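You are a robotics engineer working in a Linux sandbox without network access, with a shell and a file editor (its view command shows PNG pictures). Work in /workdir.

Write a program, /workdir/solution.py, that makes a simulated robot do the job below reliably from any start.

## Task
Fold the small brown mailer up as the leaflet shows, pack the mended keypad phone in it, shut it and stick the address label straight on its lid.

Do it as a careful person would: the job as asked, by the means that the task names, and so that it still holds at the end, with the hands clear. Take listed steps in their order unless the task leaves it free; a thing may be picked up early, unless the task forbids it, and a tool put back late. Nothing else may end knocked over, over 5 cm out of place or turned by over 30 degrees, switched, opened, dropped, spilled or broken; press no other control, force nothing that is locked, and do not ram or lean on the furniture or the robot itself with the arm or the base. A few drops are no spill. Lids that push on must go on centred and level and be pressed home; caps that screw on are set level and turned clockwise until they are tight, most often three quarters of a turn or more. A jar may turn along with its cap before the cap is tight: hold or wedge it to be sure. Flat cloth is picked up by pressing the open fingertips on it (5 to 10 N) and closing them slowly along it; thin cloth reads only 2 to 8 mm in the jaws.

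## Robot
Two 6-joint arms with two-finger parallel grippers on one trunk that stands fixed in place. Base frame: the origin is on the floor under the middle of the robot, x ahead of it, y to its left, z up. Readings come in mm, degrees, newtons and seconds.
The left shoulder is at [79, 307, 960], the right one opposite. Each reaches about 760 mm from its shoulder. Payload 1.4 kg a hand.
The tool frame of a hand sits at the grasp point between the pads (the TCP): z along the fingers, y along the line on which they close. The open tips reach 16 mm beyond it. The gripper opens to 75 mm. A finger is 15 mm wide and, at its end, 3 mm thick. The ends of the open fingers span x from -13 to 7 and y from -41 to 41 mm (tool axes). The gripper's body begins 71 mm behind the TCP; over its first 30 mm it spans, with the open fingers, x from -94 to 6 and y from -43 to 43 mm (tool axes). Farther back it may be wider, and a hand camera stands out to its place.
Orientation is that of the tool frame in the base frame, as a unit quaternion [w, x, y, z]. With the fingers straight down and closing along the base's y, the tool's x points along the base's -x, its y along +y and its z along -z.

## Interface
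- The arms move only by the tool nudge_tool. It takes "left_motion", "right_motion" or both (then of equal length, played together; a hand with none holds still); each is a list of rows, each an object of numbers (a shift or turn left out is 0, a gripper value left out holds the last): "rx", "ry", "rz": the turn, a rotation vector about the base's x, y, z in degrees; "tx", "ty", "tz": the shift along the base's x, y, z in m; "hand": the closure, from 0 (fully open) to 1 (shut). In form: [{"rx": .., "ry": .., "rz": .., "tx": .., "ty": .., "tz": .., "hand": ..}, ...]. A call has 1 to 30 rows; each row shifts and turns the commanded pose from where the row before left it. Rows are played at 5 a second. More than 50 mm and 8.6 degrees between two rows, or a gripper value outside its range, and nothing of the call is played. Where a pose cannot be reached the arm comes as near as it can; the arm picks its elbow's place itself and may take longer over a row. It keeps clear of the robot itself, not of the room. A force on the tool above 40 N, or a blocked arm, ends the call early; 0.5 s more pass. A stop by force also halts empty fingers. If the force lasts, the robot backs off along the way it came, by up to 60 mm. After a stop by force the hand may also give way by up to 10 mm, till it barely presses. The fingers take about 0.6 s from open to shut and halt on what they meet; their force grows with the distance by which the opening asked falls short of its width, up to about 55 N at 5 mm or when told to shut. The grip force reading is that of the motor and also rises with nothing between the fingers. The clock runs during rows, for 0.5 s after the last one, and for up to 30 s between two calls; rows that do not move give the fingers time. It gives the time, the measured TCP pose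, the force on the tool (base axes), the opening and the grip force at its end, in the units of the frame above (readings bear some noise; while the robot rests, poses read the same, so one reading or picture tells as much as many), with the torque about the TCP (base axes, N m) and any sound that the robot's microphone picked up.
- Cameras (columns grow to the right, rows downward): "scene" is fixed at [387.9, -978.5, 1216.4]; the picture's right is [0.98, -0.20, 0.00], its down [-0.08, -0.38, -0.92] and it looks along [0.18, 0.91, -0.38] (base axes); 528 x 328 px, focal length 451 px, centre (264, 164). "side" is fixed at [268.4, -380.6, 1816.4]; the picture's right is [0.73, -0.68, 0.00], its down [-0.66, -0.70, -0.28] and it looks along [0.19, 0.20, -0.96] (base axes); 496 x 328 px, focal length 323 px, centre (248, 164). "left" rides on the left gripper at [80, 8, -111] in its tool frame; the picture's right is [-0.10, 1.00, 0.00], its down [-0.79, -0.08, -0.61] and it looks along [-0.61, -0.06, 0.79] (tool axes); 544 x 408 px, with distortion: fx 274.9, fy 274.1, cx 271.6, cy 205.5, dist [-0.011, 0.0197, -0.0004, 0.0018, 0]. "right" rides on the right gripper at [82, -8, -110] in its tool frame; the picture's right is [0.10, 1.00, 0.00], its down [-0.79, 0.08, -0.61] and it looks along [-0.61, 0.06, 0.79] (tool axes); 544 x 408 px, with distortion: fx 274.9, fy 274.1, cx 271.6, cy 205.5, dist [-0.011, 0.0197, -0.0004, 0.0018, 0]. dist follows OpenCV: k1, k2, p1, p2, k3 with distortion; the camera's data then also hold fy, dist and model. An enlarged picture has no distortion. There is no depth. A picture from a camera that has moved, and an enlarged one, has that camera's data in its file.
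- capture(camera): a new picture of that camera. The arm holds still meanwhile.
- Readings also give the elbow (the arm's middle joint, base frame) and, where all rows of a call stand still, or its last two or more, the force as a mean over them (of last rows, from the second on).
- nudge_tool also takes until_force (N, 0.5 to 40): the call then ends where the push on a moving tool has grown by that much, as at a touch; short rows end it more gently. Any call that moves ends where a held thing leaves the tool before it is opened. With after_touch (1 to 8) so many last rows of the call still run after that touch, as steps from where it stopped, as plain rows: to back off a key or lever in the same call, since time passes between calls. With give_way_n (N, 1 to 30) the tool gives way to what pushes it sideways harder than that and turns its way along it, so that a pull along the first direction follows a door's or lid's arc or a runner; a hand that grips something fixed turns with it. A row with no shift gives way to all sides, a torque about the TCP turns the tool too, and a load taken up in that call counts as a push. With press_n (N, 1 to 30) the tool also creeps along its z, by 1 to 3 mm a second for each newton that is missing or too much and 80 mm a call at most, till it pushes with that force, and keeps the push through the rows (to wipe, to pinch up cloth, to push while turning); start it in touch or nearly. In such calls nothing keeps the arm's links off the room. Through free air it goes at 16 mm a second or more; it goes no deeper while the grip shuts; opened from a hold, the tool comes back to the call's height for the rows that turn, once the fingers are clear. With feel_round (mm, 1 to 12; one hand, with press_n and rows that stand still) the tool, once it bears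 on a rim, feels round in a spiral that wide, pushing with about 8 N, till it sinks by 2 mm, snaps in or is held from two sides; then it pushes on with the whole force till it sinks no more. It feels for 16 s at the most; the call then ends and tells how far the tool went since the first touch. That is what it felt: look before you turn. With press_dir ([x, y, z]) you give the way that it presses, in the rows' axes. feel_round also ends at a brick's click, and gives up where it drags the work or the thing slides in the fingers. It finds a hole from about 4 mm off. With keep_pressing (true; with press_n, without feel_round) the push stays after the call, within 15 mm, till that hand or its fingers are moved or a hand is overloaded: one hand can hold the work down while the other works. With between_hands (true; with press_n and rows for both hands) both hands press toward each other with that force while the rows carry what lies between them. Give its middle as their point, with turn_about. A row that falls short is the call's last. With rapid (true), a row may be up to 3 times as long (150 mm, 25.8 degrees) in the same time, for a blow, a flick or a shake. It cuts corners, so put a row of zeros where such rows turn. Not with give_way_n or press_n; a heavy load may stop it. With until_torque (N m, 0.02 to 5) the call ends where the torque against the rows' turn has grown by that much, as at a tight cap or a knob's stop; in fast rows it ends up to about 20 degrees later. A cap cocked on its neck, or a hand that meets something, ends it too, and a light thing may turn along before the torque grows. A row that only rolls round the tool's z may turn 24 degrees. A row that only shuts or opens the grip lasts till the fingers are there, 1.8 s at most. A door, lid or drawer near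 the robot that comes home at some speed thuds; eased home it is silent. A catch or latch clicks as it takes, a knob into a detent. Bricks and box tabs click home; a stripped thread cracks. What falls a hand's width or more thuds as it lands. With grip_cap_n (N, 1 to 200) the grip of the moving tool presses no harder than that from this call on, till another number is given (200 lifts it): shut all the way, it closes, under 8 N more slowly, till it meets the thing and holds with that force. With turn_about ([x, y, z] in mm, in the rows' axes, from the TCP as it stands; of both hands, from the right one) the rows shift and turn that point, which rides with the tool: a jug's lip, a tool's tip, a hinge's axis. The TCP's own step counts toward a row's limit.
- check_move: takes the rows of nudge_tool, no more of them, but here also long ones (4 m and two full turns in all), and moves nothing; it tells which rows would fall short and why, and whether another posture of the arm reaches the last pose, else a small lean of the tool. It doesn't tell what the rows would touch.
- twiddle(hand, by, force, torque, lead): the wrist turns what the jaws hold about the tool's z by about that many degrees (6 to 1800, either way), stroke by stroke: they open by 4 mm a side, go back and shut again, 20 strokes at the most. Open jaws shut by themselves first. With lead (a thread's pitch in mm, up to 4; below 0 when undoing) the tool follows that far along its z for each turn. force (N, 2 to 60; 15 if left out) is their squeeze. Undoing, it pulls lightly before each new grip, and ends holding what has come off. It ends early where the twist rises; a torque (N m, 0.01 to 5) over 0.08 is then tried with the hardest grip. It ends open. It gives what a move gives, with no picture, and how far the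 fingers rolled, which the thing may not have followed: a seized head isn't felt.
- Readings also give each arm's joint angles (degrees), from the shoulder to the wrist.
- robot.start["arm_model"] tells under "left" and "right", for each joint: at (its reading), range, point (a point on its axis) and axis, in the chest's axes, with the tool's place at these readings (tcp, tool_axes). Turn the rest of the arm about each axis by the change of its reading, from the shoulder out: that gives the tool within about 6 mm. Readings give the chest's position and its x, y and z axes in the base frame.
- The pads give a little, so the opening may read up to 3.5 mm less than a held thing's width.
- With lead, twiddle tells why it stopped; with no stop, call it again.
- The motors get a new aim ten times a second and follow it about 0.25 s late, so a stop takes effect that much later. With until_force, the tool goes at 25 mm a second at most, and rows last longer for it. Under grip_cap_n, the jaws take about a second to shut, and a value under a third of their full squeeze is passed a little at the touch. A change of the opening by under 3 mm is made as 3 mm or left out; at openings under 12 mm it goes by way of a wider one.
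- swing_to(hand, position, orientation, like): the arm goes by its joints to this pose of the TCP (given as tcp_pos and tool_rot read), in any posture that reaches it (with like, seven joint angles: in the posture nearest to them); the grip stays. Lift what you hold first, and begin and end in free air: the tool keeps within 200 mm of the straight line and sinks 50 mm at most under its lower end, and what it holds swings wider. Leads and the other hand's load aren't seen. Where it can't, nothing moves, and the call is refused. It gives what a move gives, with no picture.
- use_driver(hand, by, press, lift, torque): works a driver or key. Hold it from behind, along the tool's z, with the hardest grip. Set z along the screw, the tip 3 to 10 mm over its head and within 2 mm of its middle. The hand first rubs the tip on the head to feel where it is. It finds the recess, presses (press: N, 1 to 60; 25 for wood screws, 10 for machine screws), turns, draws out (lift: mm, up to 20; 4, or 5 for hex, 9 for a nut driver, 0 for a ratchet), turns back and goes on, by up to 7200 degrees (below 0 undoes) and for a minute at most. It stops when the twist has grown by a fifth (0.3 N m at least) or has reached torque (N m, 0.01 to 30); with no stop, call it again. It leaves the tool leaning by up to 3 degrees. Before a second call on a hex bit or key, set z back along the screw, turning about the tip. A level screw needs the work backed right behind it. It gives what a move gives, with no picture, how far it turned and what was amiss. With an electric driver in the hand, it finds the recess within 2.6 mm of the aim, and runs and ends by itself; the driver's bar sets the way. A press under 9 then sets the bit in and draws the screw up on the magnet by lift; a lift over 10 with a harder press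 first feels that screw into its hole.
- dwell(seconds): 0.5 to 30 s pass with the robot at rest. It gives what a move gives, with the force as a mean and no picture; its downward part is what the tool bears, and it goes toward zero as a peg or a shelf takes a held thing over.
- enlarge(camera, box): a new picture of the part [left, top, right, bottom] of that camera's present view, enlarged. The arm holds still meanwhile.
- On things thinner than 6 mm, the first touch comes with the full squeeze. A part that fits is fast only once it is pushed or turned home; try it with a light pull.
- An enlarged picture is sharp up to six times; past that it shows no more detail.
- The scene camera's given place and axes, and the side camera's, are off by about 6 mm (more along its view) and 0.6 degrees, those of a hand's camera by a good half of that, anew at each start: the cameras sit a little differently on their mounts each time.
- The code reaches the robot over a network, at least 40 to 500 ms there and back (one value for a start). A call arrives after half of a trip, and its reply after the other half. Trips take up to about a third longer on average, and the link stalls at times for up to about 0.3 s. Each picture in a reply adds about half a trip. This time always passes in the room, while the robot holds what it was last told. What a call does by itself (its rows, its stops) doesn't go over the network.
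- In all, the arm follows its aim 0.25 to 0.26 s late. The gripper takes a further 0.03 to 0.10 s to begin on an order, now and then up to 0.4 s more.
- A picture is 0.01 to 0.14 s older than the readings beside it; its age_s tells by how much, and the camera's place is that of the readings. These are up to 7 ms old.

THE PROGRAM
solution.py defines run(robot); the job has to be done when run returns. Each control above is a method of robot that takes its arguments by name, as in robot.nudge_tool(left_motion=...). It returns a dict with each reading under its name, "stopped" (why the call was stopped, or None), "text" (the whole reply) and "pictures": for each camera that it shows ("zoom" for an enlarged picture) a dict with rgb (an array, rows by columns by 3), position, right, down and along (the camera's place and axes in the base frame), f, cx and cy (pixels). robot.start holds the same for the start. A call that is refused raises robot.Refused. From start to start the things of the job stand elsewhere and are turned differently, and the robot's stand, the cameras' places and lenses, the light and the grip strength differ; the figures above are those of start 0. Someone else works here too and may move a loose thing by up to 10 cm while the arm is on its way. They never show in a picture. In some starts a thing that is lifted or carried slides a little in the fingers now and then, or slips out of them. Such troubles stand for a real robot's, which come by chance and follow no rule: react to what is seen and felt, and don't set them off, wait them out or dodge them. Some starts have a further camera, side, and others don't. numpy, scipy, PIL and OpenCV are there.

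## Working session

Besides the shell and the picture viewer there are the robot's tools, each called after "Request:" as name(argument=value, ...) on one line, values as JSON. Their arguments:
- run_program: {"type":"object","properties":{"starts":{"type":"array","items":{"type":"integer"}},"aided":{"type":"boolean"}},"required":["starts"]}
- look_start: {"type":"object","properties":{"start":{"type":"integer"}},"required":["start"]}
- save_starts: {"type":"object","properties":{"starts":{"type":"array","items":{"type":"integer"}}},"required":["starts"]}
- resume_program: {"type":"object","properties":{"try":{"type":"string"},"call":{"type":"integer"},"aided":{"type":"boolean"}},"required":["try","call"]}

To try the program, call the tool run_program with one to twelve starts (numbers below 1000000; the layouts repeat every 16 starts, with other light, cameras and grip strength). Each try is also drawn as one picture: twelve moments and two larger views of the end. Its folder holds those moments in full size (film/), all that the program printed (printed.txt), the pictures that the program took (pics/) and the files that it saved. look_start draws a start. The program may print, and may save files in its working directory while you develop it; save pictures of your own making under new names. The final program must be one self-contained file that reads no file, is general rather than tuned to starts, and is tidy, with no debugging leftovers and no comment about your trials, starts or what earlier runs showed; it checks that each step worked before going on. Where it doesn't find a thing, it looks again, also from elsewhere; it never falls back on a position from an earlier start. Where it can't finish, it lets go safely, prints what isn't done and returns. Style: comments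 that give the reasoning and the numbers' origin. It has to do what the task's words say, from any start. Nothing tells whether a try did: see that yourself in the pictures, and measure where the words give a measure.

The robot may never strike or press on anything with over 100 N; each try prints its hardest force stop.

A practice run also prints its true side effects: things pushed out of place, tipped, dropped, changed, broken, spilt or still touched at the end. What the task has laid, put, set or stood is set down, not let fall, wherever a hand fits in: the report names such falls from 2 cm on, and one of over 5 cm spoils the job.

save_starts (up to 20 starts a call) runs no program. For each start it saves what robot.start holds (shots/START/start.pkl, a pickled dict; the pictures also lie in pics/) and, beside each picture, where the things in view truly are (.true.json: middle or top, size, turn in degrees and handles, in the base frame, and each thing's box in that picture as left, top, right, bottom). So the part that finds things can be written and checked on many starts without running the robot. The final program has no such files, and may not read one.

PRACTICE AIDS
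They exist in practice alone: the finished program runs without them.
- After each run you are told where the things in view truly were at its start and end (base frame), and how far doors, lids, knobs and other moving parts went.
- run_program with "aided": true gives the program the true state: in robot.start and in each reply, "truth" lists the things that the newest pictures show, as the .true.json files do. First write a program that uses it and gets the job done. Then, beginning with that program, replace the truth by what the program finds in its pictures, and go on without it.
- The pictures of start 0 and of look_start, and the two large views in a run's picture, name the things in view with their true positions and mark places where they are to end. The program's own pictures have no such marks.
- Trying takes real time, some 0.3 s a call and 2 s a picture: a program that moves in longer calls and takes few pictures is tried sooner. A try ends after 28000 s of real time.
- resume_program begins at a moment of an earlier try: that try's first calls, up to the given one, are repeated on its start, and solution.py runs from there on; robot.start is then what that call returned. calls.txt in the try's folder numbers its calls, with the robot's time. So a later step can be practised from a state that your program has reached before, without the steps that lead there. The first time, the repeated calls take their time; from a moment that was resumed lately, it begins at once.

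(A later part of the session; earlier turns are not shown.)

```bash
cd /workdir && cat src/75_pushing.py src/70_survey.py
```

```text
# ---------------------------------------------------------------------------------------------------- pushing card
# How a hand meets the card, in the mailer's frame: the tool's pose, the way it pushes, the creases that have
# changed, the opening, and the point of the tool that touches.
Touch = namedtuple("Touch", "pose push creases opening point", defaults=(0.0, TIP))
Hold = namedtuple("Hold", "arm pose opening force point", defaults=(16, TIP))  # 16 N bear the side load of any fold


class Plan:
    """A hand's way through one fold.

    key(u, x) gives the Touch at the stage u. The numbers x set the hand's posture and are chosen for room. The ways
    in and out are rows of stage, stand-off against the push and a further shift; `wide` is the opening on them.
    """

    def __init__(self, room, arm, key, entry, stages, leave, like, span, touch, other=(), wide=None, before=None):
        self.arm, self.key, self.wide = arm, key, wide
        self.entry, self.leave = (self.dense(rows) for rows in (entry, leave))
        rows = self.entry + [(u,) for u in stages] + self.leave
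        touches = [self.on_way(row, np.array(like, float)) for row in rows]
        openings, self.states = [t.opening for t in touches], [room.state(**t.creases) for t in touches]
        if before:
            self.states[:len(self.entry)] = [room.state(**before)] * len(self.entry)
        path, self.x = room.best(arm, lambda x: np.stack([self.on_way(row, x).pose for row in rows], 1), like, span,
                                 openings, self.states, touch, other)
        self.space = swept(arm, room.M @ path, openings)

    @staticmethod
    def dense(rows):
        rows = [np.pad(np.array(row, float), (0, 5 - len(row))) for row in rows]
        return [r for a, b in zip(rows, rows[1:]) for r in np.linspace(a, b, int(np.abs(b - a).max() / 25) + 2)[:-1]] + rows[-1:]

    def on_way(self, row, x=None):
        touch = self.key(row[0], self.x if x is None else x)
        if len(row) == 1:
            return touch
        return touch._replace(pose=shift(touch.pose, row[2:] - touch.push * row[1]), opening=self.wide or touch.opening)

    def at(self, u):
        return self.key(u, self.x)


class Pusher(Surveyor):
    """Contact moves. The arms are too soft to go where they are told against card, so the load is fed forward."""

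    def work(self, arm, path, opening=None, force=(0, 0, 0), point=TIP, **options):
        """A move with poses and forces in the mailer's frame."""
        forces, points = np.broadcast_arrays(np.atleast_2d(force), np.atleast_2d(point))
        loads = [load(self.M[:3, :3] @ f, p) for f, p in zip(forces, points)]
        self.go(arm, list(self.M @ np.asarray(path)), opening, loads, **options)

    def through(self, arm, touches, step=12, **options):
        self.via(arm, [self.M @ t.pose for t in touches], step, opening=[t.opening for t in touches], **options)

    def exact(self, arm, point=TIP, tolerance=2):
        """Makes up for the joints that friction has stopped short."""
        for _ in range(2):
            if np.linalg.norm(apply(arm.goal, point) - apply(arm.pose(), point)) > tolerance:
                short = arm.goal_q - SLACK * arm.heading - arm.q
                arm.offset += 0.9 * short * (short * arm.heading > 0)
                self.stay(arm, 1, rest=0)

    def approach(self, plan, cap=20):
        first = plan.on_way(plan.entry[0])
        self.travel(plan.arm, self.M @ first.pose, first.opening, cap=cap, rest=0)

    def enter(self, plan, **options):
        self.through(plan.arm, [plan.on_way(row) for row in plan.entry[1:]], **{"free": True, **options})

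    def leave(self, plan, *stages):
        """Lets the card spring back through these stages, and draws the hand out."""
        self.through(plan.arm, [plan.at(u) for u in stages] + [plan.on_way(row) for row in plan.leave], rest=0)

    def plan_hold(self, arm, like, span, other, states=None, opening=40):
        """A place for the fingertips on the card that lies on the bench: X to the hand's side, Y, and its hand_tilt.

        Apart, the two fingertips also keep the mailer from turning.
        """
        def make(x):
            return place(hand_tilt(arm.side, *x[:, 2:].T), vector(x[:, 0] * arm.side, x[:, 1], 0))[:, None]

        return Hold(arm, self.best(arm, make, like, span, opening, states, other=other)[0][0], opening)

    def hold(self, hold, high=0):
        """Presses the mailer on the bench."""
        arm, T, opening, force, point = hold._replace(pose=self.M @ hold.pose)
        self.travel(arm, shift(T, EZ * (52 + high) - T[:3, 2] * 12), opening, cap=20, rest=0)
        self.via(arm, [shift(T, EZ * (10 + high))], step=15, rest=0, free=True)
        for share in (1, 0.8, 0.6):  # friction in the joints can pass for the 40 N that stop the robot
            path = line(arm.goal, shift(T, EZ), 5)
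            ramp = np.clip(np.arange(len(path) + 3) + 2 - len(path), 0, 4) / 4
            try:
                return self.go(arm, path + path[-1:] * 3, force=[load(-EZ * force * share * f, point) for f in ramp], rest=0)
            except Stopped:
                continue
        raise Failed(f"the {arm.name} hand cannot hold the mailer down")

    def unhold(self, arm):
        self.via(arm, [shift(arm.goal, EZ * 10), shift(arm.goal, EZ * 50 - arm.goal[:3, 2] * 15)], step=15, rest=0)

    def follow(self, plan, first, last, stride, slope, force=0.5, most=18, tolerance=2.5, push=None):
        """Folds from stage to stage, and sets the push by how far the finger lags. slope: N per degree to expect."""
        arm, stages = plan.arm, np.linspace(first - stride, last + stride, 80)
        track = np.array([apply(t.pose, t.point) for t in map(plan.at, stages)])
        u, reached, stalls = first, first, 0
        seen = []  #DEV
        while stalls < 5:
            before, was = u, force
            if u - reached < 0.7 * stride:
                u = min(last, u + stride)
                force = min(most, force + slope * (u - before))
            stalls, rows = 0 if u > before else stalls + 1, max(3, int((u - before) / 9) + 2)
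            touches = [plan.at(v) for v in np.linspace(before, u, rows)[1:]]
            ways = np.array([t.push if push is None else push for t in touches])
            self.work(arm, [t.pose for t in touches], [t.opening for t in touches],
                      ways * np.linspace(was, force, rows)[1:, None], [t.point for t in touches], rest=0)
            touch, way = touches[-1], ways[-1]
            tip = self.tip(arm, touch.point)
            reached, lag = stages[np.linalg.norm(track - tip, axis=1).argmin()], (apply(touch.pose, touch.point) - tip) @ way
            seen.append("%.3g>%.3g(%.1fN e%.0f p%.0f)" % (u, reached, force, lag, np.linalg.norm(apply(touch.pose, touch.point) - tip - lag * way)))  #DEV
            if u == last and lag < tolerance:
                break
            way = self.M[:3, :3] @ way
            stiffness = min(1 / (way @ arm.compliance(touch.point) @ way), 0.6)
            force = float(np.clip(force + np.clip(lag, -8, 8) * (stiffness + 0.08), 0, most))
        dev_log("  follow", *seen, verbose=True)  #DEV
        dev_peek(self, "followed")  #DEV
        return force

    def guide(self, plan, stages, force, most, tolerance, across):
        """Keeps a finger on its track in the upright plane that holds the axis `across`, whatever the card does."""
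        arm, R, plane, force = plan.arm, self.M[:3, :3], across + EZ, np.array(force, float)
        seen = []  #DEV
        for before, u in zip(stages, stages[1:]):
            for start in (before, u, u):
                touches = [plan.at(v) for v in ((start + u) / 2, u)]
                point = touches[-1].point
                self.work(arm, [t.pose for t in touches], [t.opening for t in touches], force, point, rest=0)
                error = (apply(touches[-1].pose, point) - self.tip(arm, point)) * plane
                seen.append("%.1f:F%.0f,%.0f e%.0f,%.0f w%.0f" % (u, force @ across, force[2], error @ across, error[2], arm.width - touches[-1].opening))  #DEV
                more = np.linalg.solve(R.T @ arm.compliance(point) @ R + 0.5 * np.eye(3), error)
                force = force + 0.55 * unit(more) * min(np.linalg.norm(more), 2.5)
                force = unit(force) * min(np.linalg.norm(force), most)
                if np.linalg.norm(error) < (1 if u == stages[-1] else 2) * tolerance:
                    break
        dev_log("  guide", " | ".join(seen), verbose=True)  #DEV
        dev_peek(self, "guided")  #DEV
        return force


# ---------------------------------------------------------------------------------------------------- looking round
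class Surveyor(Mover):
    """Finds the things on the bench."""

    def picture(self, arm):
        return View(self.rig.call("capture", camera=arm.name)["pictures"][arm.name], arm.pose() @ arm.mount)

    def overview(self, back):
        """A picture from each hand, high over its half of the bench; the more `back`, the farther out it looks."""
        self.travel_both({side: place(AHEAD @ hand_turn(side, (0, back, 0)), (290 + 2 * back, -190 * side, 980))
                          for side in HANDS}, 0, cap=20, rest=2)
        return [self.picture(arm) for arm in self.arms.values()]

    def calibration_poses(self, arm, count, seed):
        """Poses that see the blank from 200 to 290 mm above it, with joint angles as unlike each other as can be."""
        rng, n = np.random.default_rng(seed), 1500
        R = AHEAD @ hand_turn(arm.side, rng.uniform((-20, -15, -30), (45, 45, 110), (n, 3)))
        sight = R @ (-0.45, 0, 0.89)  # a little above the middle of the picture, where the fingers are not
        target = apply(self.M, (0, 30, 0)) + lifted(rng.uniform(-40, 40, (n, 2)))
        T = place(R, target + sight * (rng.uniform(200, 290, n) / sight[:, 2])[:, None], arm.mount[:3, 3])
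        x, y, z = T[:, :3, 3].T
        T = T[(z > 870) & (z < 1050) & (x > 200) & (x < 500) & (np.abs(y) < 330)]  # above the feeder, short of the leaflet
        T = T[self.spare(arm, T[:, None], 0, other=self.standing(self.arms[-arm.side])) > 5][:60]
        if len(T) < count:
            raise Failed("the blank lies where the cameras cannot see it well")
        q = np.array([arm.chain.inverse(t, arm.q)[0] for t in T])
        scaled = (q - q.mean(0)) / q.std(0)
        chosen = [np.argmax((scaled ** 2).sum(1))]
        while len(chosen) < count:
            chosen.append(np.argmax(np.min([((scaled - scaled[k]) ** 2).sum(1) for k in chosen], 0)))
        return T[sorted(chosen, key=lambda k: q[k, 5])]

    def parking(self, side):
        return place(AHEAD @ hand_turn(side, (10, 5, 20)), (320, self.M[1, 3] / 2 - 320 * side, 940))

    def park(self):
        self.travel_both({side: self.parking(side) for side in HANDS}, 0, cap=20, rest=0)

    def calibrate(self):
        sightings = []
        for side, arm in self.arms.items():
            aside = place(AHEAD @ hand_turn(-side, (10, 10, 20)), (290, 420 * side, 960))
            self.travel_both({-side: aside, side: arm.goal}, 0)
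            for T in self.calibration_poses(arm, 7, 0):
                self.travel(arm, T, rest=2)
                view = self.picture(arm)
                fit = camera_from_blank(view, self.M)
                if fit:
                    sightings.append((arm, arm.bent(), *fit))
        self.M, misfits = calibrate_arms(self.arms, self.M, sightings)
        dev_log("  misfits", misfits)  #DEV

    def note_phone(self, phone):
        self.phone, self.blocks["phone"] = phone, (shift(phone, EZ * PHONE[2] / 2), PHONE / 2)

    def note_label(self, label):
        self.label = label
        self.blocks["feeder"] = (label @ pose(None, (0, LABEL_OUT, -FEEDER[2] / 2)), FEEDER / 2)
        self.blocks["label"] = (label, np.r_[LABEL / 2, 1])

    def survey(self):
        for arm in self.arms.values():
            self.rig.anchor(arm)
        views = self.overview(5) + self.overview(35)
        fixed = [View(p, camera_pose(p)) for name, p in self.rig.robot.start["pictures"].items() if name not in HANDS.values()]
        self.M, score = find_blank(views + fixed)
        self.calibrate()
        views = self.overview(5) + self.overview(35)
        self.white = {side: view.white for side, view in zip(self.arms, views)}
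        dev_gauge(self)  #DEV
        dev_dump("overview2", views, self.M)  #DEV
        self.near, self.left, foot = find_bench(views, self.M)
        board = foot @ about((0, 0, 0), EX, LEAFLET_SLOPE) @ pose(None, (0, LEAFLET[1] / 2, -40))
        self.blocks["leaflet"] = (board, np.r_[LEAFLET / 2, 40])
        self.note_phone(find_phone(views))
        self.note_label(find_label(views))
        dev_log("  bench", self.near, self.left, xy_yaw(foot), "phone", xy_yaw(self.phone), "label", xy_yaw(self.label))  #DEV

    def viewpoint(self, arm, other):
        """Each hand sees the mailer aslant from its own side, in the upper part of its picture, above the fingers."""
        height = max(apply(F, lifted(PANELS[name].outline.points))[:, 2].max() for name, F in frames(self.angles).items())
        target = apply(self.M, (0, 45 if self.angles["back"] < 50 else 5, min(height / 3, 45)))

        def make(x):
            R = AHEAD @ hand_tilt(arm.side, x[:, 0], x[:, 1])
            camera = target - R @ (-sin(15), 0, cos(15)) * x[:, 2:]
            return inv(self.M) @ place(R, camera, arm.mount[:3, 3])[:, None]

        return self.M @ self.best(arm, make, [27, 55, 335], [15, 25, 60], 0, other=other)[0][0]

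    def look(self):
        left = self.viewpoint(self.arms[-1], ())
        self.travel_both({-1: left, 1: self.viewpoint(self.arms[1], swept(self.arms[-1], [left], 0))}, 0, cap=20, rest=2)
        views = [self.picture(arm) for arm in self.arms.values()]
        dev_look(self, views)  #DEV
        self.park()
```

```bash
cd /workdir && cat src/80_folding.py
```

```text
# ---------------------------------------------------------------------------------------------------- folding up
KEEPS = 0.58  # a crease that is bent and held for some seconds keeps this share of the angle


class Folder(Pusher):
    """The leaflet's steps up to the open box.

    Each step is a generator: up to its `yield` it only plans, so it can be tried out for other places of the mailer.
    It leaves in self.angles what it expects the next look to find.
    """

    def pinch(self, name):
        """Turns up the edge of a flat panel, which no finger gets under.

        One finger stands on the card behind the crease. The other closes on the edge, and lifts it as the hand tilts.
        """
        if name == "front":
            arm, edge, inward, bent = self.arms[1], (35, -102, 0), EY, self.angles[name]
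        else:
            arm = self.arms[-1 if name[0] == "L" else 1]
            edge, inward, bent = (194 * arm.side, 0, 0), -arm.side * EX, self.flap(arm.side)
        E = pose(np.stack([np.cross(inward, EZ), inward, EZ], 1), edge)  # y leads from the edge into the card
        flip, length, tilt = np.sign(E[:3, 0] @ (arm.side, -1, 0)), 48, 29

        def inner(opening):
            return TIP - EY * flip * opening / 2

        def hand(lean, tilt, y, z, opening):
            return E @ place(turned("XY", -tilt, lean) @ axes(-EZ, flip * EX), (0, y, z), inner(opening))

        y = length * (1 - cos(bent)) + OPEN - 4
        lean, = self.best(arm, lambda x: np.stack([hand(x[:, 0], *key, OPEN) for key in (
            (-2.5, y, 0), (tilt, y - 12, 0), (tilt / 2, y - 12, 50))], 1), [0], [30], OPEN, touch=PANELS, pull=8)[1]
        yield
        self.travel(arm, self.M @ hand(lean, -2.5, y, 50, OPEN), OPEN, cap=200, rest=0)
        self.via(arm, [self.M @ hand(lean, -2.5, y, 8, OPEN)], step=12, free=True)
        self.work(arm, [hand(lean, -2.5, y, z, OPEN) for z in (4, 0)], None, -6 * EZ, inner(20))
        self.work(arm, [hand(lean, -2.5, y, 0, OPEN)] * 3, 0, -8 * EZ, inner(27), cap=6)
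        dev_log("  closed", arm.width, apply(inv(E), self.tip(arm, inner(arm.width))), verbose=True)  #DEV
        if arm.width > 45:  # else the finger has missed the edge
            outer = apply(inv(E), self.tip(arm, inner(-arm.width)))[1]
            arc = np.arange(bent, 100)  # where the edge can go
            arc_y, arc_z = outer + length * (cos(bent) - cos(arc)), length * sin(arc) - CARD / 2
            path, openings = [], []
            for share in np.r_[0, np.linspace(0, 1, 8)]:
                # The edge stays where it is on the outer pad, while the inner finger slides 10 mm toward the crease.
                t, y = -2.5 + (tilt + 2.5) * share, outer + arm.width - 10 * share
                k = np.abs((arc_y - y) * sin(t) + arc_z * cos(t) - length * sin(bent) - CARD / 2).argmin()
                openings.append((y - arc_y[k]) * cos(t) + arc_z[k] * sin(t) - 3)
                path.append(hand(lean, t, y, 0, openings[-1] + 3))
            self.work(arm, path, openings, [-22 * EZ] + [4 * inward - 22 * EZ] * 8, [inner(54)] + [inner(68)] * 8, cap=22)
            dev_log("  tilted", arm.width, openings[-1], verbose=True)  #DEV
            dev_peek(self, "pinched")  #DEV
            self.rig.dwell(2)
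            self.angles[name] += 10
        else:
            tilt = -2.5
        y = apply(inv(E), self.tip(arm, inner(arm.width)))[1]
        self.work(arm, [hand(lean, tilt, y, 2, arm.width), hand(lean, tilt, y, 8, OPEN)], [arm.width, OPEN], rest=0)
        self.via(arm, [self.M @ hand(lean, tilt / 2, y, 50, OPEN)], step=20, rest=0)

    def flap(self, side):
        return sum(self.angles[LETTER[side] + name] for name in ("out", "top", "in"))

    def lift_front(self):
        """Slides a finger's pad under the pinched-up front wall like a ramp, and bends it up a first time."""
        arm, bent, top = self.arms[1], self.angles["front"], 85
        tilt = np.interp(bent, (15, 70), (36, 10))
        overlap = min((self.spot("front", 22, -102, 0, {})[2] - 3) / cos(tilt), 12)

        def key(u, x):
            share, creases = np.clip((u - bent) / (100 - bent), 0, 1), {"front": u}
            slant, d, opening = tilt * (1 - share), np.interp(u, (30, 70), (overlap, 12)), np.interp(u, (40, 95), (OPEN, 36))
            p = (self.spot("front", 22, -102, 0, creases) - d * vector(0, -sin(slant), cos(slant)) if u < 90 - slant
                 else self.spot("front", 22, d - 102, 0, creases))
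            point, turn = TIP + EY * opening / 2, hand_turn(1, x[..., :3] * (1 - share) + x[..., 3:] * share)
            return Touch(place(turn, p, point), vector(0, sin(u), cos(u)), creases, opening, point)

        gap = 0.6 * overlap + 8
        plan = Plan(self, arm, key, [(bent, 0, 0, -gap, 35), (bent, 0, 0, -gap, 0)], np.linspace(bent, top, 6),
                    [(40, 0, 0, -12), (40, 0, 0, -12, 40)], [20, tilt, 90, 40, 5, 90], [10, 0, 0, 10, 5, 0], ["front"])
        hold = self.plan_hold(self.arms[-1], [12, 20, 24, 80, 0], [25, 15, 18, 60, 0], plan.space, plan.states)
        yield
        self.approach(plan, cap=200)
        self.hold(hold)
        self.enter(plan, step=8)
        self.via(arm, [self.M @ shift(plan.at(bent).pose, 2 * EY)], step=4)
        self.follow(plan, bent, top, 14, 0.05)
        self.leave(plan, 70, 55)
        self.unhold(hold.arm)
        self.angles["front"] = 41

    def sweeping(self, arm, name, x, y, first, last, off=3, way=1):
        """The key of a sweep: the shut fingertips push a panel round at (x, y), or back if `way` is -1.

        The hand turns from one hand_turn to another between the angles first and last.
        """
        def key(u, numbers):
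            creases, share = {name: way * u}, np.clip((u - first) / (last - first), 0, 1)
            if name in ("front", "back") and u > 135:  # its ears then bear on the side flaps
                creases.update({letter + name[0] + "ear": 3 * (135 - u) for letter in "LR"})
            turn = hand_turn(arm.side, numbers[..., :3] * (1 - share) + numbers[..., 3:] * share)
            p = self.spot(name, x, y, off if way > 0 else -CARD - off, creases)
            return Touch(place(turn, p), way * frames(self.state(**creases))[name][:3, 2], creases)

        return key

    def plan_back(self, entry, stages, leave, before=None):
        """The left fingers reach in behind the lid from the side, just above the back wall."""
        arm = self.arms[-1]
        return Plan(self, arm, self.sweeping(arm, "back", -68, 109, 36, 110), [(entry, 0, -85), (entry,)], stages, leave,
                    [62, -5, 0, 55, 0, 0], [14, 20, 25, 20, 25, 30], ["back", "lid", "Lbear", "Lwing"], before=before)

    def prop_back(self):
        """Breaks the back crease. Pressing the raised front wall down rocks the mailer, and lets a finger under it."""
        front, holder = self.angles["front"], self.arms[1]
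        plan = self.plan_back(36, (36, 50, 70, 85), [(36,), (36, 0, -85)], {"tilt": front - 13, "front": front - 13, "back": -3})
        press = self.plan_hold(holder, [25, -84, 15, 45, 0], [0, 0, 14, 45, 30], plan.space, [{}], 0)
        hold = self.plan_hold(holder, [-26, 16, 32, 68, 0], [20, 6, 15, 40, 0], plan.space, plan.states[5:9], 30)
        yield
        press = self.M @ press.pose
        high = shift(press, EZ * (30 * np.tan(front * RAD) + 22))
        self.approach(plan)
        self.travel(holder, high, 0, cap=20, rest=0)
        self.via(holder, [shift(press, 2 * EZ)], step=6, force=-3 * EZ, rest=0)
        self.via(holder, [shift(press, EZ)], force=-12 * EZ)
        dev_peek(self, "rocked")  #DEV
        self.enter(plan, step=14, force=1.5 * EZ, free=False)
        self.via(holder, [high], step=5)
        dev_peek(self, "propped")  #DEV
        self.angles.update(back=36, front=min(front, 32))
        self.hold(hold._replace(force=20), high=15)
        dev_peek(self, "held")  #DEV
        self.follow(plan, 36, 70, 17, 0, 3, tolerance=6)
        self.leave(plan, 55)
        self.unhold(holder)
        self.angles["back"] = 42

    def sweep(self, plan, hold, first, last, stride, slope, most, back):
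        self.approach(plan)
        self.hold(hold)
        self.enter(plan)
        self.follow(plan, first, last, stride, slope, most=most, tolerance=3)
        self.rig.dwell(7)
        self.leave(plan, *back)
        self.unhold(hold.arm)

    def raise_back(self):
        """Folds the back wall far over, so that it springs back to upright.

        The hard first part needs the holder near the pushing finger. Later the lid sweeps that place.
        """
        bent, holder = min(self.angles["back"], 85) - 5, self.arms[1]
        top = 122 if bent < 55 else 152
        plan = self.plan_back(bent, np.linspace(bent, top, 7), [(KEEPS * top - 8, 13), (KEEPS * top - 8, 37, -82, 0, 45)])
        like, span, opening = ([-38, -24, 38, 40, 45], [15, 6, 12, 30, 45], 0) if bent < 55 else ([133, -20, 48, 90, 0], [4, 3, 10, 20, 0], 50)
        hold = self.plan_hold(holder, like, span, plan.space, plan.states, opening)._replace(force=18)
        yield
        self.sweep(plan, hold, bent, top, 16, 0.04, 16, (top - 15, top - 30, top - 45))
        self.angles["back"] = min(KEEPS * top, 85)

    def raise_front(self):
        """Folds the front wall over until its ears meet the side flaps."""
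        arm, bent, top = self.arms[1], min(self.angles["front"], 85), 141
        plan = Plan(self, arm, self.sweeping(arm, "front", 58, -92, bent, 110), [(bent, 2, 10, -32, 35), (bent, 2, 0, -24, -2), (bent, 2)],
                    np.linspace(bent, top, 8), [(80, 11), (80, 11, 20, -10, 45)], [40, 35, 0, 40, 0, 0],
                    [20, 20, 40, 20, 20, 40], ["front", "Rfear", "Lfear"])
        hold = self.plan_hold(self.arms[-1], [-20, 18, 25, 60, 0], [25, 8, 20, 60, 0], plan.space, plan.states)
        yield
        self.sweep(plan, hold, bent, top, 15, 0.045, 8, (120, 100))
        self.angles["front"] = 82

    def fold_ear(self, side, wall):
        """Sweeps an ear round to nearly flat on its wall; it springs back to square."""
        arm, name, top = self.arms[side], LETTER[side] + wall[0] + "ear", 144
        bent = min(self.angles[name], 90)
        y, away, like, span = {
            "back": (69, (40 * side, 0, 30), [50, 10, 30, 40, 25, 55], [20, 25, 60, 25, 20, 60]),
            "front": (-69, (0, 0, 45), [20, 5, 20, 25, 0, 20], [20, 20, 60, 20, 20, 60])}[wall]
        plan = Plan(self, arm, self.sweeping(arm, name, 128 * side, y, bent, top, 5), [(bent, 11, *away), (bent, 11)],
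                    np.linspace(bent, top, 8), [(80, 9), (80, 9, 15 * side, 0, 42)], like, span, [name])
        hold = self.plan_hold(self.arms[-side], [15, 0, 20, 80, 0], [25, 10, 20, 40, 0], plan.space)
        yield
        self.sweep(plan, hold, bent - 8, top, 38, 0.008, 5, (120, 100))
        self.angles[name] = KEEPS * top

    def flatten_wing(self, side):
        """A wing of the lid that has got bent forward stands in the side flap's way."""
        arm, name = self.arms[side], LETTER[side] + "wing"
        bent = self.angles[name]
        plan = Plan(self, arm, self.sweeping(arm, name, 113 * side, 168, 0, 1, 4, -1), [(-bent, 12, 0, 0, 50), (-bent, 12)],
                    np.linspace(-bent, 35, 5), [(-10, 10), (-10, 10, 0, 0, 50)], [15, 15, 30] * 2, [15, 15, 30] * 2, [name])
        hold = self.plan_hold(self.arms[-side], [20, -4, 25, 60, 0], [25, 10, 25, 60, 0], plan.space)
        yield
        self.sweep(plan, hold, -bent - 5, 35, 25, 0.02, 5, (10,))
        self.angles[name] = 0

    def lift_side(self, side):
        """Scoops up a side flap's edge, clamps it and lifts it, which bends the outer wall's crease a first time."""
        arm, (outer, top, inner) = self.arms[side], (LETTER[side] + name for name in ("out", "top", "in"))
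        bent = self.flap(side)
        d = min((self.spot(inner, 194.3 * side, -6, 0, {})[2] + 1) / cos(38), 14)
        # The outer and the inner wall's crease, the hand's lean, the opening, and how far the pad reaches past the edge.
        table = [(0, bent, 38, 60, d), (4, (bent + 46) / 2, 38, 55, d), (6, 46, 38, 45, d + 2), (6, 46, 38, 24, 24),
                 (6, 46, 38, CARD, 24), (30, 40, 20, CARD, 24), (55, 32, 3, CARD, 24), (78, 22, -10, CARD, 24)]

        def key(u, x):
            a, b, lean, opening, overlap = between(table, u)
            creases, point = {outer: a, top: 0, inner: b}, TIP - (0, side * opening / 2, overlap)
            p = self.spot(inner, 194.3 * side, -6, 0, creases)
            hinge = self.spot(*((inner, 148 * side) if u < 3 else (outer, 93 * side)), -6, -CARD / 2, creases)
            return Touch(place(turned("YX", side * lean, x[..., 0]) @ UPRIGHT, p, point), unit(np.cross(p - hinge, side * EY)),
                         creases, opening * (opening > CARD), point)

        plan = Plan(self, arm, key, [(0, 0, 22 * side, 0, 35), (0, 0, 16 * side)], range(8), [(5.4, 0, 8 * side, 0, 44)],
                    [5], [20], [outer, top, inner])
        hold = self.plan_hold(self.arms[-side], [20, -4, 25, 60, 0], [25, 10, 25, 60, 0], plan.space, opening=30)
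        yield
        self.approach(plan, cap=200)
        self.hold(hold)
        self.enter(plan, step=10)
        self.through(arm, [plan.at(0)], step=5)
        self.follow(plan, 0, 2, 1, 0.8, most=5, tolerance=3)
        self.through(arm, [plan.at(3)], step=8, force=self.M[:3, :3] @ plan.at(3).push * 1.5, rest=0)
        self.through(arm, [plan.at(4)], step=3, rest=4, cap=30)
        dev_log("  clamp", arm.width, verbose=True)  #DEV
        self.follow(plan, 4, 7, 0.75, 0.3, 3, most=9, tolerance=3)
        self.rig.dwell(3)
        self.through(arm, [plan.at(6), plan.at(5.4)], step=8, rest=0)
        self.stay(arm, 2, 45, rest=0)
        self.via(arm, [shift(arm.goal, -45 * arm.goal[:3, 2])], step=14, rest=0)
        self.unhold(hold.arm)
        self.angles.update({outer: 42, inner: 30})

    def plan_ear_press(self, arm, other):
        """The sloping sides of two open fingers on both ears of a side. Pressed down, these pull the walls upright."""
        ears, point = [LETTER[arm.side] + name for name in ("fear", "bear")], np.array([-26, 0, -8.4])

        def key(u, x):
            creases = {wall: self.angles[wall] + (92 - self.angles[wall]) * u for wall in ("front", "back")}
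            p, q = (self.spot(ear, 127 * arm.side, y, -CARD / 2, creases) for ear, y in zip(ears, (-91.4, 91.4)))
            return Touch(place(hand_turn(arm.side, x), (p + q) / 2, point), -EZ, creases, min(q[1] - p[1] - 4, OPEN), point)

        return Plan(self, arm, key, [(0, 45), (0, 10)], (0, 0.5, 1), [], [42, 0, -90], [10, 5, 15], ears, other)

    def plan_rail(self, arm, other):
        """A place for both fingertips on the top of a latched side wall."""
        point, walls = np.array([-3, 0, 15.0]), [LETTER[arm.side] + name for name in ("out", "top", "in", "fear", "bear")]

        def make(x):
            return place(hand_turn(arm.side, vector(x[:, 0], 0, -90)), vector(90 * arm.side, x[:, 1], 48.5), point)[:, None]

        return Hold(arm, self.best(arm, make, [38, -12], [8, 8], 56, None, walls + ["front"], other)[0][0], 56, 12, point)

    def roll_side(self, side):
        """Rolls wall top and inner wall over the ears with one finger, while the other backs the outer wall."""
        arm, holder = self.arms[side], self.arms[-side]
        names = [LETTER[side] + name for name in ("out", "top", "in", "fear", "bear")]
        a, b, c = (self.angles[name] for name in names[:3])
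        # The three creases, the pushing finger's distance from the inner wall's crease and off its face, the hand's lean,
        # and where the other finger is along X (up to stage 4, the opening).
        table = np.array([
            (a, b, c, 18, 14, 42, 44), (a, b, c, 18, 2, 42, 44), (78, b + 8, c + 6, 15, 2, 44, 50),
            (95, max(b + 8, 16), max(c + 6, 42), 14, 1, 44, 52), (97, max(b + 8, 42), max(c + 6, 48), 15, 1, 42, 48),
            (90, 55, 55, 17, 1, 45, 98), (88, 66, 70, 17, 0, 46, 96.5), (89, 72, 85, 20, 0, 26, 95.5), (90, 70, 104, 24, 0, 0, 94.5)])

        def contact(row):
            return self.spot(names[2], side * (148 + row[3]), -4, row[4], dict(zip(names, row[:3])))

        table[5:, 6] = [(row[6] - side * contact(row)[0]) / cos(row[5]) for row in table[5:]]

        def key(u, x):
            row, early = between(table, u), np.interp(u, (1, 4), (1, 0))
            turn = turned("YXZ", side * row[5], x[..., 0] * early + x[..., 2] * (1 - early), side * x[..., 1] * early)
            point = TIP + EY * side * row[6] / 2
            return Touch(place(turn @ UPRIGHT, contact(row), point), -EZ, dict(zip(names, row[:3])), row[6], point)

        plan = Plan(self, arm, key, [(0, 20, 15 * side), (0,)], range(1, 9), [], [5, 0, 10], [20, 20, 15], names)
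        # The first side has nothing to keep front and back wall square, and ears that stand high block its top.
        hold = self.plan_rail(holder, plan.space) if self.latched(-side) else self.plan_ear_press(holder, plan.space)
        yield
        self.approach(plan)
        if self.latched(-side):
            self.hold(hold)
        else:
            self.approach(hold)
            self.enter(hold, step=10)
            touches = [hold.at(u) for u in (0, 0.33, 0.66, 1, 1, 1)]
            self.work(holder, [t.pose for t in touches], [t.opening for t in touches],
                      [-14 * share * EZ for share in (0, 0.15, 0.3, 0.5, 0.8, 1)], touches[0].point)
            dev_log("  press lag", self.tip(holder, touches[0].point) - apply(touches[-1].pose, touches[0].point), holder.width - touches[-1].opening, verbose=True)  #DEV
        dev_peek(self, "held")  #DEV
        self.enter(plan, step=10)
        self.guide(plan, (0, 1, 1.5, 2, 3, 3.5, 4, 5, 5.5, 6), -0.5 * side * EX, 8, 5, EX)
        self.angles.update(plan.at(6).creases)
        touches = [plan.at(u) for u in np.linspace(6, 8, 9)[1:]]
        self.work(arm, [t.pose for t in touches], [max(t.opening, 14) for t in touches], -4 * EZ)
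        dev_peek(self, "upright")  #DEV
        self.latch(arm)
        self.angles.update(zip(names, (90, 78, 101, 90, 90)), front=90, back=89)
        self.unhold(holder)

    def latch(self, arm):
        """Squeezes the double wall, then rolls the hand inward, so that the wall top comes down and the tabs click."""
        (x, y, _), force, tilt = self.tip(arm), 3, 30
        T = place(rot(EX, tilt) @ UPRIGHT, (x, y, 20))  # tipped to the front, which keeps the hand off the lid
        for rows in (4, 1, 1, 1, 1):
            self.work(arm, [T] * rows, 0, -force * EZ, cap=7)
            high = self.tip(arm)[2] - 20
            if high < 4:
                break
            force += min(3, 0.3 * high)
        self.go(arm, [arm.pose()] * 4, 0, -8 * EZ, cap=50)
        dev_log("  squeezed", arm.width, self.tip(arm), verbose=True)  #DEV
        dev_peek(self, "squeezed")  #DEV
        start, depth, axis = arm.pose(), (46.5 - self.tip(arm)[2]) / cos(tilt), self.M[:3, :3] @ EY * -arm.side
        pivot = apply(start, TIP - (0, arm.side * 4.5, depth))  # the top of the 9 mm thick wall, on the outer pad

        def rolled(angle):
            opening = 9 * cos(angle) + (depth + 9 * sin(angle)) * np.tan(angle * RAD)
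            return place(rot(axis, angle) @ start[:3, :3], pivot, TIP - (0, arm.side * opening / 2, depth))

        torque, angle = 600, 0
        for aim in (4, 8, 12, 16, 20, 22, 24):
            self.go(arm, [rolled((angle + aim) / 2), rolled(aim)], 0, load(-16 * EZ, TIP, axis * torque), cap=35)
            angle = aim
            dev_log("  roll", aim, round(diff(arm.pose(), start)[3:] @ axis / RAD, 1), int(torque), arm.width, verbose=True)  #DEV
            if "click" in self.rig.heard:
                break
            torque = np.clip(torque + 150 * (aim - diff(arm.pose(), start)[3:] @ axis / RAD), 600, 2400)
        dev_peek(self, "rolled")  #DEV
        easing = (0.75, 0.5, 0.25, 0)
        self.go(arm, [rolled(angle * f) for f in easing], [20, 30, 40, 50],
                [load(-12 * f * EZ, TIP, axis * torque * f / 2) for f in easing], rest=2)
        self.via(arm, [shift(arm.goal, 55 * EZ)], step=14, rest=0)

    def latched(self, side):
        outer, top, inner = (self.angles[LETTER[side] + name] for name in ("out", "top", "in"))
        return outer > 82 and top + inner > 165
```

```bash
cd /workdir && cat src/85_finishing.py src/88_stations.py src/90_job.py
```

```text
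# ---------------------------------------------------------------------------------------------------- pack, shut, label
LID_TOP = 46.0  # height of the shut lid in the mailer's frame
LABEL_PLACE = (18, 1)  # the label's middle on the lid, as the leaflet draws it


class Packer(Folder):
    """The steps from the open box on."""

    def carry_phone(self, target, most_roll=0):
        """Takes the phone by its long sides and sets it down; rolled a little, the hand keeps off the upright lid."""
        arm = self.arms[-1 if self.phone[1, 3] > -60 else 1]
        blocks, self.blocks = self.blocks, {name: b for name, b in self.blocks.items() if name != "phone"}

        def ends(x):  # x: the hand's lean along the phone, the roll at the end, and which way round it takes the phone
            grip = place(hand_turn(arm.side, vector(x[..., 0], 0, 90)), (0, 0, 3))
            roll = place(turned("XZ", x[..., 1], 0), vector(0, 0, PHONE[1] / 2 * sin(np.abs(x[..., 1]))), np.zeros(3))
            way_round = place(turned("XZ", 0, 180 * (x[..., 2] > 0)), (0, 0, 0), np.zeros(3))
            return self.phone @ way_round @ grip, target @ roll @ grip

        def make(x):
            return inv(self.M) @ np.stack([shift(T, EZ * up) for T in ends(x) for up in (70, 35, 0)], 1)

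        try:
            take, put = ends(self.best(arm, make, [5, most_roll / 2, 0], [25, most_roll / 2, 1], [OPEN] * 3 + [60] * 3)[1])
        finally:
            self.blocks = blocks
        yield
        del self.blocks["phone"]
        self.travel(arm, shift(take, 70 * EZ), OPEN, cap=200, rest=2)
        seen = find_phone([self.picture(arm)])
        if seen is not None and np.linalg.norm(seen[:2, 3] - self.phone[:2, 3]) > 10:
            raise Failed("the phone has been moved")
        self.via(arm, [take], step=12, free=True)
        self.stay(arm, 6, 0, cap=20)
        dev_log("  phone width", arm.width, "" if seen is None else xy_yaw(seen) - xy_yaw(self.phone), verbose=True)  #DEV
        self.check_phone(arm)
        self.via(arm, [shift(take, 70 * EZ)], step=20)
        self.check_phone(arm)
        self.travel(arm, shift(put, 70 * EZ), free=False)
        self.check_phone(arm)
        self.via(arm, [shift(put, 8 * EZ)], step=14)
        self.via(arm, [put], step=3)
        dev_peek(self, "set down")  #DEV
        self.stay(arm, 3, 62)
        self.via(arm, [shift(put, 70 * EZ)], step=20, rest=0)

    @staticmethod
    def check_phone(arm):
        if abs(arm.width - PHONE[1]) > 7:
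            raise Failed("the phone is not in the hand")

    def pack(self):
        return self.carry_phone(self.M @ pose(None, (0, -2, 0)), 12)

    def twist(self, name, side, last, grip, like, span, also=lambda u: {}):
        """Clamps a flap of the lid and turns the wrist about its crease, so that the lid itself bears no load.

        grip(x) is the point to clamp; x[0] slants the fingers in the flap's plane.
        """
        arm, bent = self.arms[side], self.angles[name]
        rest = KEEPS * last

        def key(u, x):
            creases = {name: u, **also(u)}
            turn = turned("ZX", -side * x[..., 0], 0) @ axes(-EY, side * EX)
            T = frames(self.state(**creases))[name] @ place(turn, vector(*grip(x), -CARD / 2))
            return Touch(T, T[..., :3, 2], creases)

        plan = Plan(self, arm, key, [(bent, 55), (bent, 0)], np.linspace(bent, last, 7), [(rest, 0), (rest, 55)], like, span,
                    [name], wide=38)
        hold = self.plan_rail(self.arms[-side], plan.space)
        yield
        self.approach(plan)
        self.hold(hold)
        self.enter(plan)
        self.stay(arm, 7, 0)
        dev_log("  clamp", arm.width, verbose=True)  #DEV
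        self.through(arm, [plan.at(u) for u in np.linspace(bent, last, int((last - bent) / 7) + 2)[1:]], step=8, turn=8)
        dev_peek(self, "twisted")  #DEV
        self.rig.dwell(5)
        self.through(arm, [plan.at(u) for u in np.linspace(last, rest, 9)[1:]], step=8, turn=8, rest=0)
        self.stay(arm, 2, plan.wide, rest=0)
        self.leave(plan)
        self.unhold(hold.arm)
        self.angles[name] = rest

    def fold_wing(self, side):
        return self.twist(LETTER[side] + "wing", side, 142, lambda x: (side * x[..., 2], x[..., 1]), [42, 172, 106], [8, 4, 2])

    def fold_tuck(self):
        """The wrist cannot turn far enough by itself, so the lid is leaned back for the last part."""
        lid = self.angles["lid"]
        return self.twist("tuck", -1, 100, lambda x: (-x[..., 1], 222), [30, 0], [15, 25],
                          lambda u: {"lid": np.interp(u, (65, 100), (lid, -24))})

    def shut_lid(self):
        """Takes lid and tuck flap between the fingers like a V, swings that down into the box and presses it home."""
        arm, lid, tuck = self.arms[-1], min(self.angles["lid"], 20), self.angles["tuck"]
        # Lid and tuck, the front finger's stand-off, the gap behind the lid, the distance from the crease, more tilt.
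        table = [(lid, tuck, 22, 14, 33, 16), (lid, tuck, 7, 14, 33, 10), (max(lid, 4), max(70, tuck), 1, 14, 31, 4),
                 (max(lid, 7), max(92, tuck + 8), 1, 12, 30, 0), (max(lid, 12), 112, 0, 7, 30, 0), (20, 130, 0, 0, 30, 0)]

        def key(u, x):
            """Up to stage 5 the V forms; from there on u - 5 is the angle by which it has swung down."""
            a, b, off, gap, r, more = between(table, u)
            creases, turn = {"lid": a, "tuck": b}, hand_turn(-1, vector(x[..., 0], x[..., 1] + more, 90))
            p, behind = self.spot("tuck", 8, 207 + r, off, creases), self.spot("lid", 8, 207, gap, creases)
            normal = frames(self.state(**creases))["lid"][:3, 2]
            opening = (behind - p) @ normal / (turn[..., 1] @ normal)
            point, swing = TIP - EY * opening[..., None] / 2, max(u - 5, 0)
            T = about((0, 54, 46.5), EX, swing) @ place(turn, p, point)
            return Touch(T, -EZ, {"lid": a + swing, "tuck": b}, opening - 3 * (swing > 0), point)

        plan = Plan(self, arm, key, [(0,), (1,)], (2, 3, 4, 5, 20, 40, 61), [], [10, -8], [15, 12], ["tuck", "lid", "front"])
        yield
        self.approach(plan, cap=40)
        self.enter(plan, step=10)
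        self.exact(arm, plan.at(1).point)
        force = self.guide(plan, (1, 2, 3, 4, 5), -2 * EZ, 14, 3.5, EY)
        self.work(arm, [plan.at(5).pose] * 2, plan.at(5.01).opening, force, rest=0)
        for first, last, down in ((5, 20, 3.2), (20, 40, 2.4), (40, 61, 2.5)):
            self.work(arm, [plan.at(u).pose for u in np.linspace(first, last, 5)[1:]], None, -down * EZ)
            dev_log("  swung", self.tip(arm) - apply(plan.at(last).pose, TIP), arm.width, verbose=True)  #DEV
            dev_peek(self, "swung")  #DEV
        self.press_home(arm, plan.at(61).pose, 56)
        self.angles.update(lid=90, tuck=90)

    def press_home(self, arm, T, tilt):
        """The finger on the lid stays and presses, while the other one opens out of the way over the front wall."""
        on_lid, upright = apply(T, TIP + EY * arm.width / 2), rot(EX, -tilt) @ T[:3, :3]
        depth = on_lid[2] - LID_TOP - 2
        # The hand's tilt, the opening, how far the finger has sunk, and its force.
        table = [(tilt, arm.width, 0, 3), (30, arm.width + 2, 0, 3), (15, arm.width + 9, 0, 3), (6, 44, 2, 3),
                 (6, 56, 10, 4), (6, 56, depth, 7), (6, 56, depth, 15)]
        for u in range(1, len(table)):
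            tilts, openings, sunk, forces = np.transpose([between(table, v) for v in (u - 0.67, u - 0.33, u)])
            points = TIP + EY * openings[:, None] / 2
            self.work(arm, place(turned("XZ", tilts, 0) @ upright, on_lid - EZ * sunk[:, None], points), openings,
                      -EZ * forces[:, None], points)
            dev_peek(self, "home %d" % u)  #DEV
        self.rig.dwell(5)
        self.stay(arm, 3, None, [-8 * EZ, -3 * EZ, 0 * EZ], rest=0)
        self.via(arm, [shift(arm.goal, 70 * EZ)], rest=0)


# ---------------------------------------------------------------------------------------------------- making room
SLIDE_N, SLIDE_MU = 6, 0.4
HOME = np.array([410, 10, -88])  # x, y and yaw of the mailer that suit both arms in nearly all steps
RIMS = {name: edge_samples(panel.outline.points, 25)[0] for name, panel in PANELS.items()}
WORK_AREA = Outline(mirrored([(150, -115), (250, -65), (250, 170), (110, 260)]))  # where the hands come low


def spread_out(points, places, z):
    """The points of a thing at each of many places (x, y, yaw)."""
    return points @ np.swapaxes(turned("ZX", places[..., 2], 0), -1, -2) + lifted(places[..., None, :2], z)


class Stager(Packer):
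    """Moves the mailer to where the next step has room, and the phone out of the way."""

    def leeway(self, places, ignore=()):
        """The mm that the mailer has to spare at places (x, y, yaw): to other things, and before it tips off the bench."""
        points = np.vstack([apply(F, RIMS[name]) for name, F in frames(self.angles).items()])
        points = spread_out(points, places, TABLE + CARD)
        gaps = [block_gap(points, block).min(-1) + 12 * (name == "trunk")
                for name, block in self.blocks.items() if name not in ignore]
        return np.min(gaps + [places[..., 0] - self.near - 60, self.left - 90 - places[..., 1]], 0)

    def way(self, goal, ignore=()):
        """The best of many ways to slide the mailer to a place, each through two others; and its leeway."""
        rng, start, middle = np.random.default_rng(0), xy_yaw(self.M), np.array([0, 45, 0])

        def moved(places, sign):  # the blank needs least room when it turns about its middle
            return places + sign * (turned("ZX", places[..., 2], 0) @ middle)

        turn = wrap(goal[2] - start[2])
        ends = [moved(np.array([start, (*goal[:2], start[2] + t)]), 1) for t in (turn, turn - 360 * np.sign(turn))[:1 + (abs(turn) > 100)]]
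        keys = np.repeat([np.linspace(*pair, 4) for pair in ends], 150, 0)
        keys[:, 1:3] += rng.normal(0, (45, 60, abs(turn) / 5), (len(keys), 2, 3)) * (np.arange(len(keys)) % 150 / 100)[:, None, None]
        t = np.linspace(0, 1, 7)[1:, None]
        ways = moved((keys[:, :-1, None] * (1 - t) + keys[:, 1:, None] * t).reshape(len(keys), -1, 3), -1)
        allowance = max(0, 15 - self.leeway(start, ignore)) * np.linspace(1, -1, ways.shape[1]).clip(0)  # to get out of a tight spot
        leeway = (self.leeway(ways, ignore) + allowance).min(1)
        lengths = np.linalg.norm(np.diff(keys, axis=1) * (1, 1, 2), axis=-1).sum(1)
        k = np.argmax(np.minimum(leeway, 20) - lengths / 40)
        return np.vstack([start, ways[k]]), leeway[k]

    def slide(self, way):
        """Moves the mailer along the first part of a way, as far as the hands can turn with it."""
        way = way[:max(2, np.sum(np.maximum.accumulate(np.abs(way[:, 2] - way[0, 2])) < 80))]
        places = np.array([self.M] + [T for a, b in zip(way, way[1:]) for T in line(level(*a), level(*b), 10, 4)])
        sampled = np.linspace(0, len(places) - 1, 4).astype(int)
        (self.shove if self.angles["front"] > 65 else self.drag)(places, sampled, [self.angles] + [{}] * 3)
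        self.M = places[-1]

    def drag(self, places, sampled, states):
        """Drags the mailer under the fingertips of both hands. It only turns along if they are far apart."""
        grid = ground_grid((0, 70), (180, 160), 0, 20).reshape(-1, 3)
        spots = np.vstack([grid[PANELS[name].outline.distance(grid) < -12] for name, F in frames(self.angles).items() if F[2, 2] > cos(5)])
        tips, middle = (np.stack([apply(T, points) for T in places], -2) for points in (spots, (0, 35, 0)))
        tips = tips[((tips[..., 0] > self.near + 20) & (tips[..., 1] < self.left - 20)).all(1)]  # over the bench
        paths, ways = {}, {}
        for side, arm in self.arms.items():
            grips = place(AHEAD @ hand_tilt(side, 28, 60), tips)
            spare = self.spare(arm, grips[:, sampled], 0, states)
            outward = (side * (middle - tips)[..., 1]).min(1)
            k = np.argmax(np.minimum(outward, 130) + 8 * np.minimum(spare, 3))
            dev_log("  foothold", apply(inv(self.M), tips[k, 0]), round(spare[k]), round(outward[k]))  #DEV
            if spare[k] < -12:
                raise Failed(f"no room for the {arm.name} hand to slide the mailer")
            paths[arm], ways[arm] = grips[k], unit(np.diff(tips[k], axis=0))
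        for arm, path in paths.items():
            self.hold(Hold(arm, inv(self.M) @ path[0], 0, SLIDE_N))
        self.together({arm: (list(path[1:]), 0, SLIDE_N * (SLIDE_MU * ways[arm] - EZ)) for arm, path in paths.items()})
        dev_log("  slid", xy_yaw(places[-1]), "tip lag", *[apply(arm.goal, TIP) - apply(arm.pose(), TIP) for arm in paths], verbose=True)  #DEV
        self.together({arm: ([arm.pose()] * 2, 0, [-SLIDE_N / 2 * EZ, 0 * EZ]) for arm in paths}, rest=0)
        for arm in paths:
            self.unhold(arm)

    def shove(self, places, sampled, states):
        """Takes the mailer by its upright front wall, beside the thumb notch, with the hand that has more room."""
        front, plans = min(self.angles["front"], 90), []
        for side, arm in self.arms.items():
            def make(x):
                grip = place(turned("XYZ", 90 - front, side * x[:, 0], side * 90) @ UPRIGHT, self.spot("front", side * 38, -80, -CARD / 2, {}))
                return inv(self.M) @ places[sampled] @ grip[:, None]

            self.cramp = side * places[:, 1, 3].mean() / 50
            try:
                grip = self.best(arm, make, [12], [22], 30, states, ["front"])[0][0]
                plans.append((self.cramp, side, grip))
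            except Failed:
                continue
        if not plans:
            raise Failed("neither hand can slide the mailer")
        _, side, grip = min(plans)
        arm, grips = self.arms[side], places @ grip
        self.travel(arm, shift(grips[0], 50 * EZ), 30, cap=20, rest=0)
        self.via(arm, [grips[0]], step=12, free=True)
        self.stay(arm, 7, 0, rest=0)
        self.go(arm, list(grips[1:]), rest=2)
        self.stay(arm, 3, 30, rest=0)
        self.via(arm, [shift(grips[-1], 50 * EZ)], step=12, rest=0)

    def rate(self, step, place, ignore=()):
        """The room that a step would lack with the mailer at a place."""
        here, blocks, self.M, self.cramp = self.M, self.blocks, level(*place), 0
        self.blocks = {name: block for name, block in blocks.items() if name not in ignore}
        try:
            next(step())
            return self.cramp
        except Failed:
            return np.inf
        finally:
            self.M, self.blocks = here, blocks

    def station(self, step):
        """A place where the step has clearly more room than it has here, or None."""
        def awkward(p, ignore=()):  # near HOME the steps have margins that the model of the hands does not show
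            astray = np.linalg.norm([p[0] - HOME[0], wrap(p[2] - HOME[2]) * 2.5])
            return (max(0, astray - 25) / 4 + max(0, 8 - self.leeway(p, ignore)) + self.rate(step, p, ignore)
                    if astray < 130 else np.inf)

        here = xy_yaw(self.M)
        cramp = awkward(here)
        if cramp <= 4:
            return None
        places = HOME + np.stack(np.meshgrid(range(-140, 81, 20), range(-120, 181, 30), range(-24, 25, 12)), -1).reshape(-1, 3)
        cost = np.linalg.norm((places - HOME) * (1, 0.4, 2), axis=1) + 8 * np.maximum(0, 25 - self.leeway(places, ["phone"]))
        best, tried = (cramp - 4, None), []
        for p in places[np.argsort(cost)]:
            if best[0] <= 2 or len(tried) == 14:
                break
            if all(np.linalg.norm((p - q) * (1, 0.7, 2)) > 38 for q in tried):
                tried.append(p)
                best = min(best, (awkward(p, ["phone"]), p), key=lambda pair: pair[0])
        dev_log("  station", here, np.round(cramp), "->", best, len(tried))  #DEV
        return best[1]

    def phone_place(self, way):
        """Where to put the phone so that it is clear of the mailer's way and of the hands' work; None if it is."""
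        grid = np.meshgrid(np.arange(self.near + 35, 640, 15), np.arange(-50, self.left - 30, 15), range(0, 360, 30))
        places = np.vstack([xy_yaw(self.phone), np.stack(grid, -1).reshape(-1, 3)])
        rim = spread_out(edge_samples(rectangle(*PHONE[:2]), 16)[0], places, TABLE + 8)
        clear = np.min([WORK_AREA.distance(apply(inv(level(*way[-1])), rim)) + 10]
                       + [BLANK_SHAPE.distance(apply(inv(level(*p)), rim)) - 10 for p in way], 0).min(1)
        # The open fingers need 20 mm beside the phone, and the gripper's body 50 beside anything tall.
        gaps = [block_gap(rim, block).min(1) - 40 for name, block in self.blocks.items() if name != "phone"]
        grips = place(turned("ZX", places[:, 2], 0) @ hand_turn(-1, (5, 0, 90)), lifted(places[:, :2], TABLE))
        gaps += [rim[..., 0].min(1) - self.near + 5, self.left - rim[..., 1].max(1) + 5, 3 * (posture(self.arms[-1], grips)[0] - 6)]
        score = np.minimum(np.min([clear] + gaps, 0), 20) - np.linalg.norm(places - places[0], axis=1) / 60
        dev_log("  phone clear", round(clear[0]), places[score.argmax()], round(score.max()), verbose=True)  #DEV
        return level(*places[score.argmax()], TABLE) if clear[0] < min(5, score.max() - 5) else None


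# ---------------------------------------------------------------------------------------------------- the job
ESSENTIAL = ("prop_back", "lift_side", "roll_side", "pack", "shut_lid")  # what follows makes no sense without these


class Job(Stager):
    def __init__(self, robot):
        super().__init__(robot)
        self.tries, self.slides, self.packed = Counter(), Counter(), False

    def to_do(self):
        """The steps that the mailer still needs, in order: method, arguments and most tries."""
        a = self.angles
        if not (self.latched(-1) or self.latched(1)):
            if a["back"] < 22:
                for name in ("Lin", "Rin", "front"):
                    if a[name] < (20 if name == "front" else 17):
                        yield "pinch", (name,), 7
                if a["front"] < 30:
                    yield "lift_front", (), 4
                yield "prop_back", (), 4
            ears = [a[letter + ear] for letter in "LR" for ear in ("fear", "bear")]
            if a["back"] < 79 and max(ears) < 45:
                yield "raise_back", (), 4
            if a["front"] < 78 and max(ears) < 45:
                yield "raise_front", (), 3
        for side in (1, -1):
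            for wall in ("back", "front"):
                if a[LETTER[side] + wall[0] + "ear"] < 70 and not self.latched(side):
                    yield "fold_ear", (side, wall), 3
        for side in (-1, 1):
            if not self.latched(side):
                if a[LETTER[side] + "wing"] > 8:
                    yield "flatten_wing", (side,), 3
                if self.flap(side) < 16:
                    yield "pinch", (LETTER[side] + "in",), 10
                if a[LETTER[side] + "out"] < 25:
                    yield "lift_side", (side,), 4
                yield "roll_side", (side,), 5
        if not self.packed:
            yield "pack", (), 4
        if a["lid"] < 84:
            for side in (1, -1):
                if a[LETTER[side] + "wing"] < 68:
                    yield "fold_wing", (side,), 3
            if a["tuck"] < 42:
                yield "fold_tuck", (), 3
            yield "shut_lid", (), 5

    def advance(self):
        """Does one thing toward the first step that is open. False if none is left that may be tried."""
        for name, arguments, most in self.to_do():
            if self.tries[name, arguments] < most:
                break
            if name in ESSENTIAL:
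                return False
        else:
            return False

        def step():
            return getattr(self, name)(*arguments)

        dev_log(">>", name, *arguments)  #DEV
        goal = self.station(step) if self.slides[name, arguments] < 6 else None
        if goal is not None:
            self.slides[name, arguments] += 1
            spot = None if self.packed else self.phone_place(self.way(goal, ["phone"])[0])
            if spot is not None:
                dev_log("  move phone", xy_yaw(spot))  #DEV
                list(self.carry_phone(spot))
                self.note_phone(spot)
                return True
            way, leeway = self.way(goal)
            dev_log("  way", round(leeway))  #DEV
            if leeway > -5 and np.linalg.norm((way[-1] - way[0]) * (1, 1, 3)) > 15:
                self.slide(way)
                return True
        self.tries[name, arguments] += 1
        list(step())
        self.packed |= name == "pack"
        return True

    def withdraw(self):
        """After a step that went wrong: no more load, fingers open, hands up."""
        for arm in self.arms.values():
            if arm.pose()[2, 3] < TABLE + 215:
                try:
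                    self.go(arm, [arm.pose()] * 2, min(OPEN, arm.width + 20), rest=0)
                    self.via(arm, [shift(arm.goal, 35 * EZ - 30 * arm.goal[:3, 2])], step=12, rest=0)
                except Failed:
                    continue

    def finish(self):
        while True:
            dev_checkpoint(self)  #DEV
            try:
                if not self.advance():
                    return
            except Failed as failure:
                dev_log("  FAILED", failure)  #DEV
                self.withdraw()
            self.look()


def run(robot):
    job = Job(robot)
    job.survey()
    job.park()
    job.finish()
```

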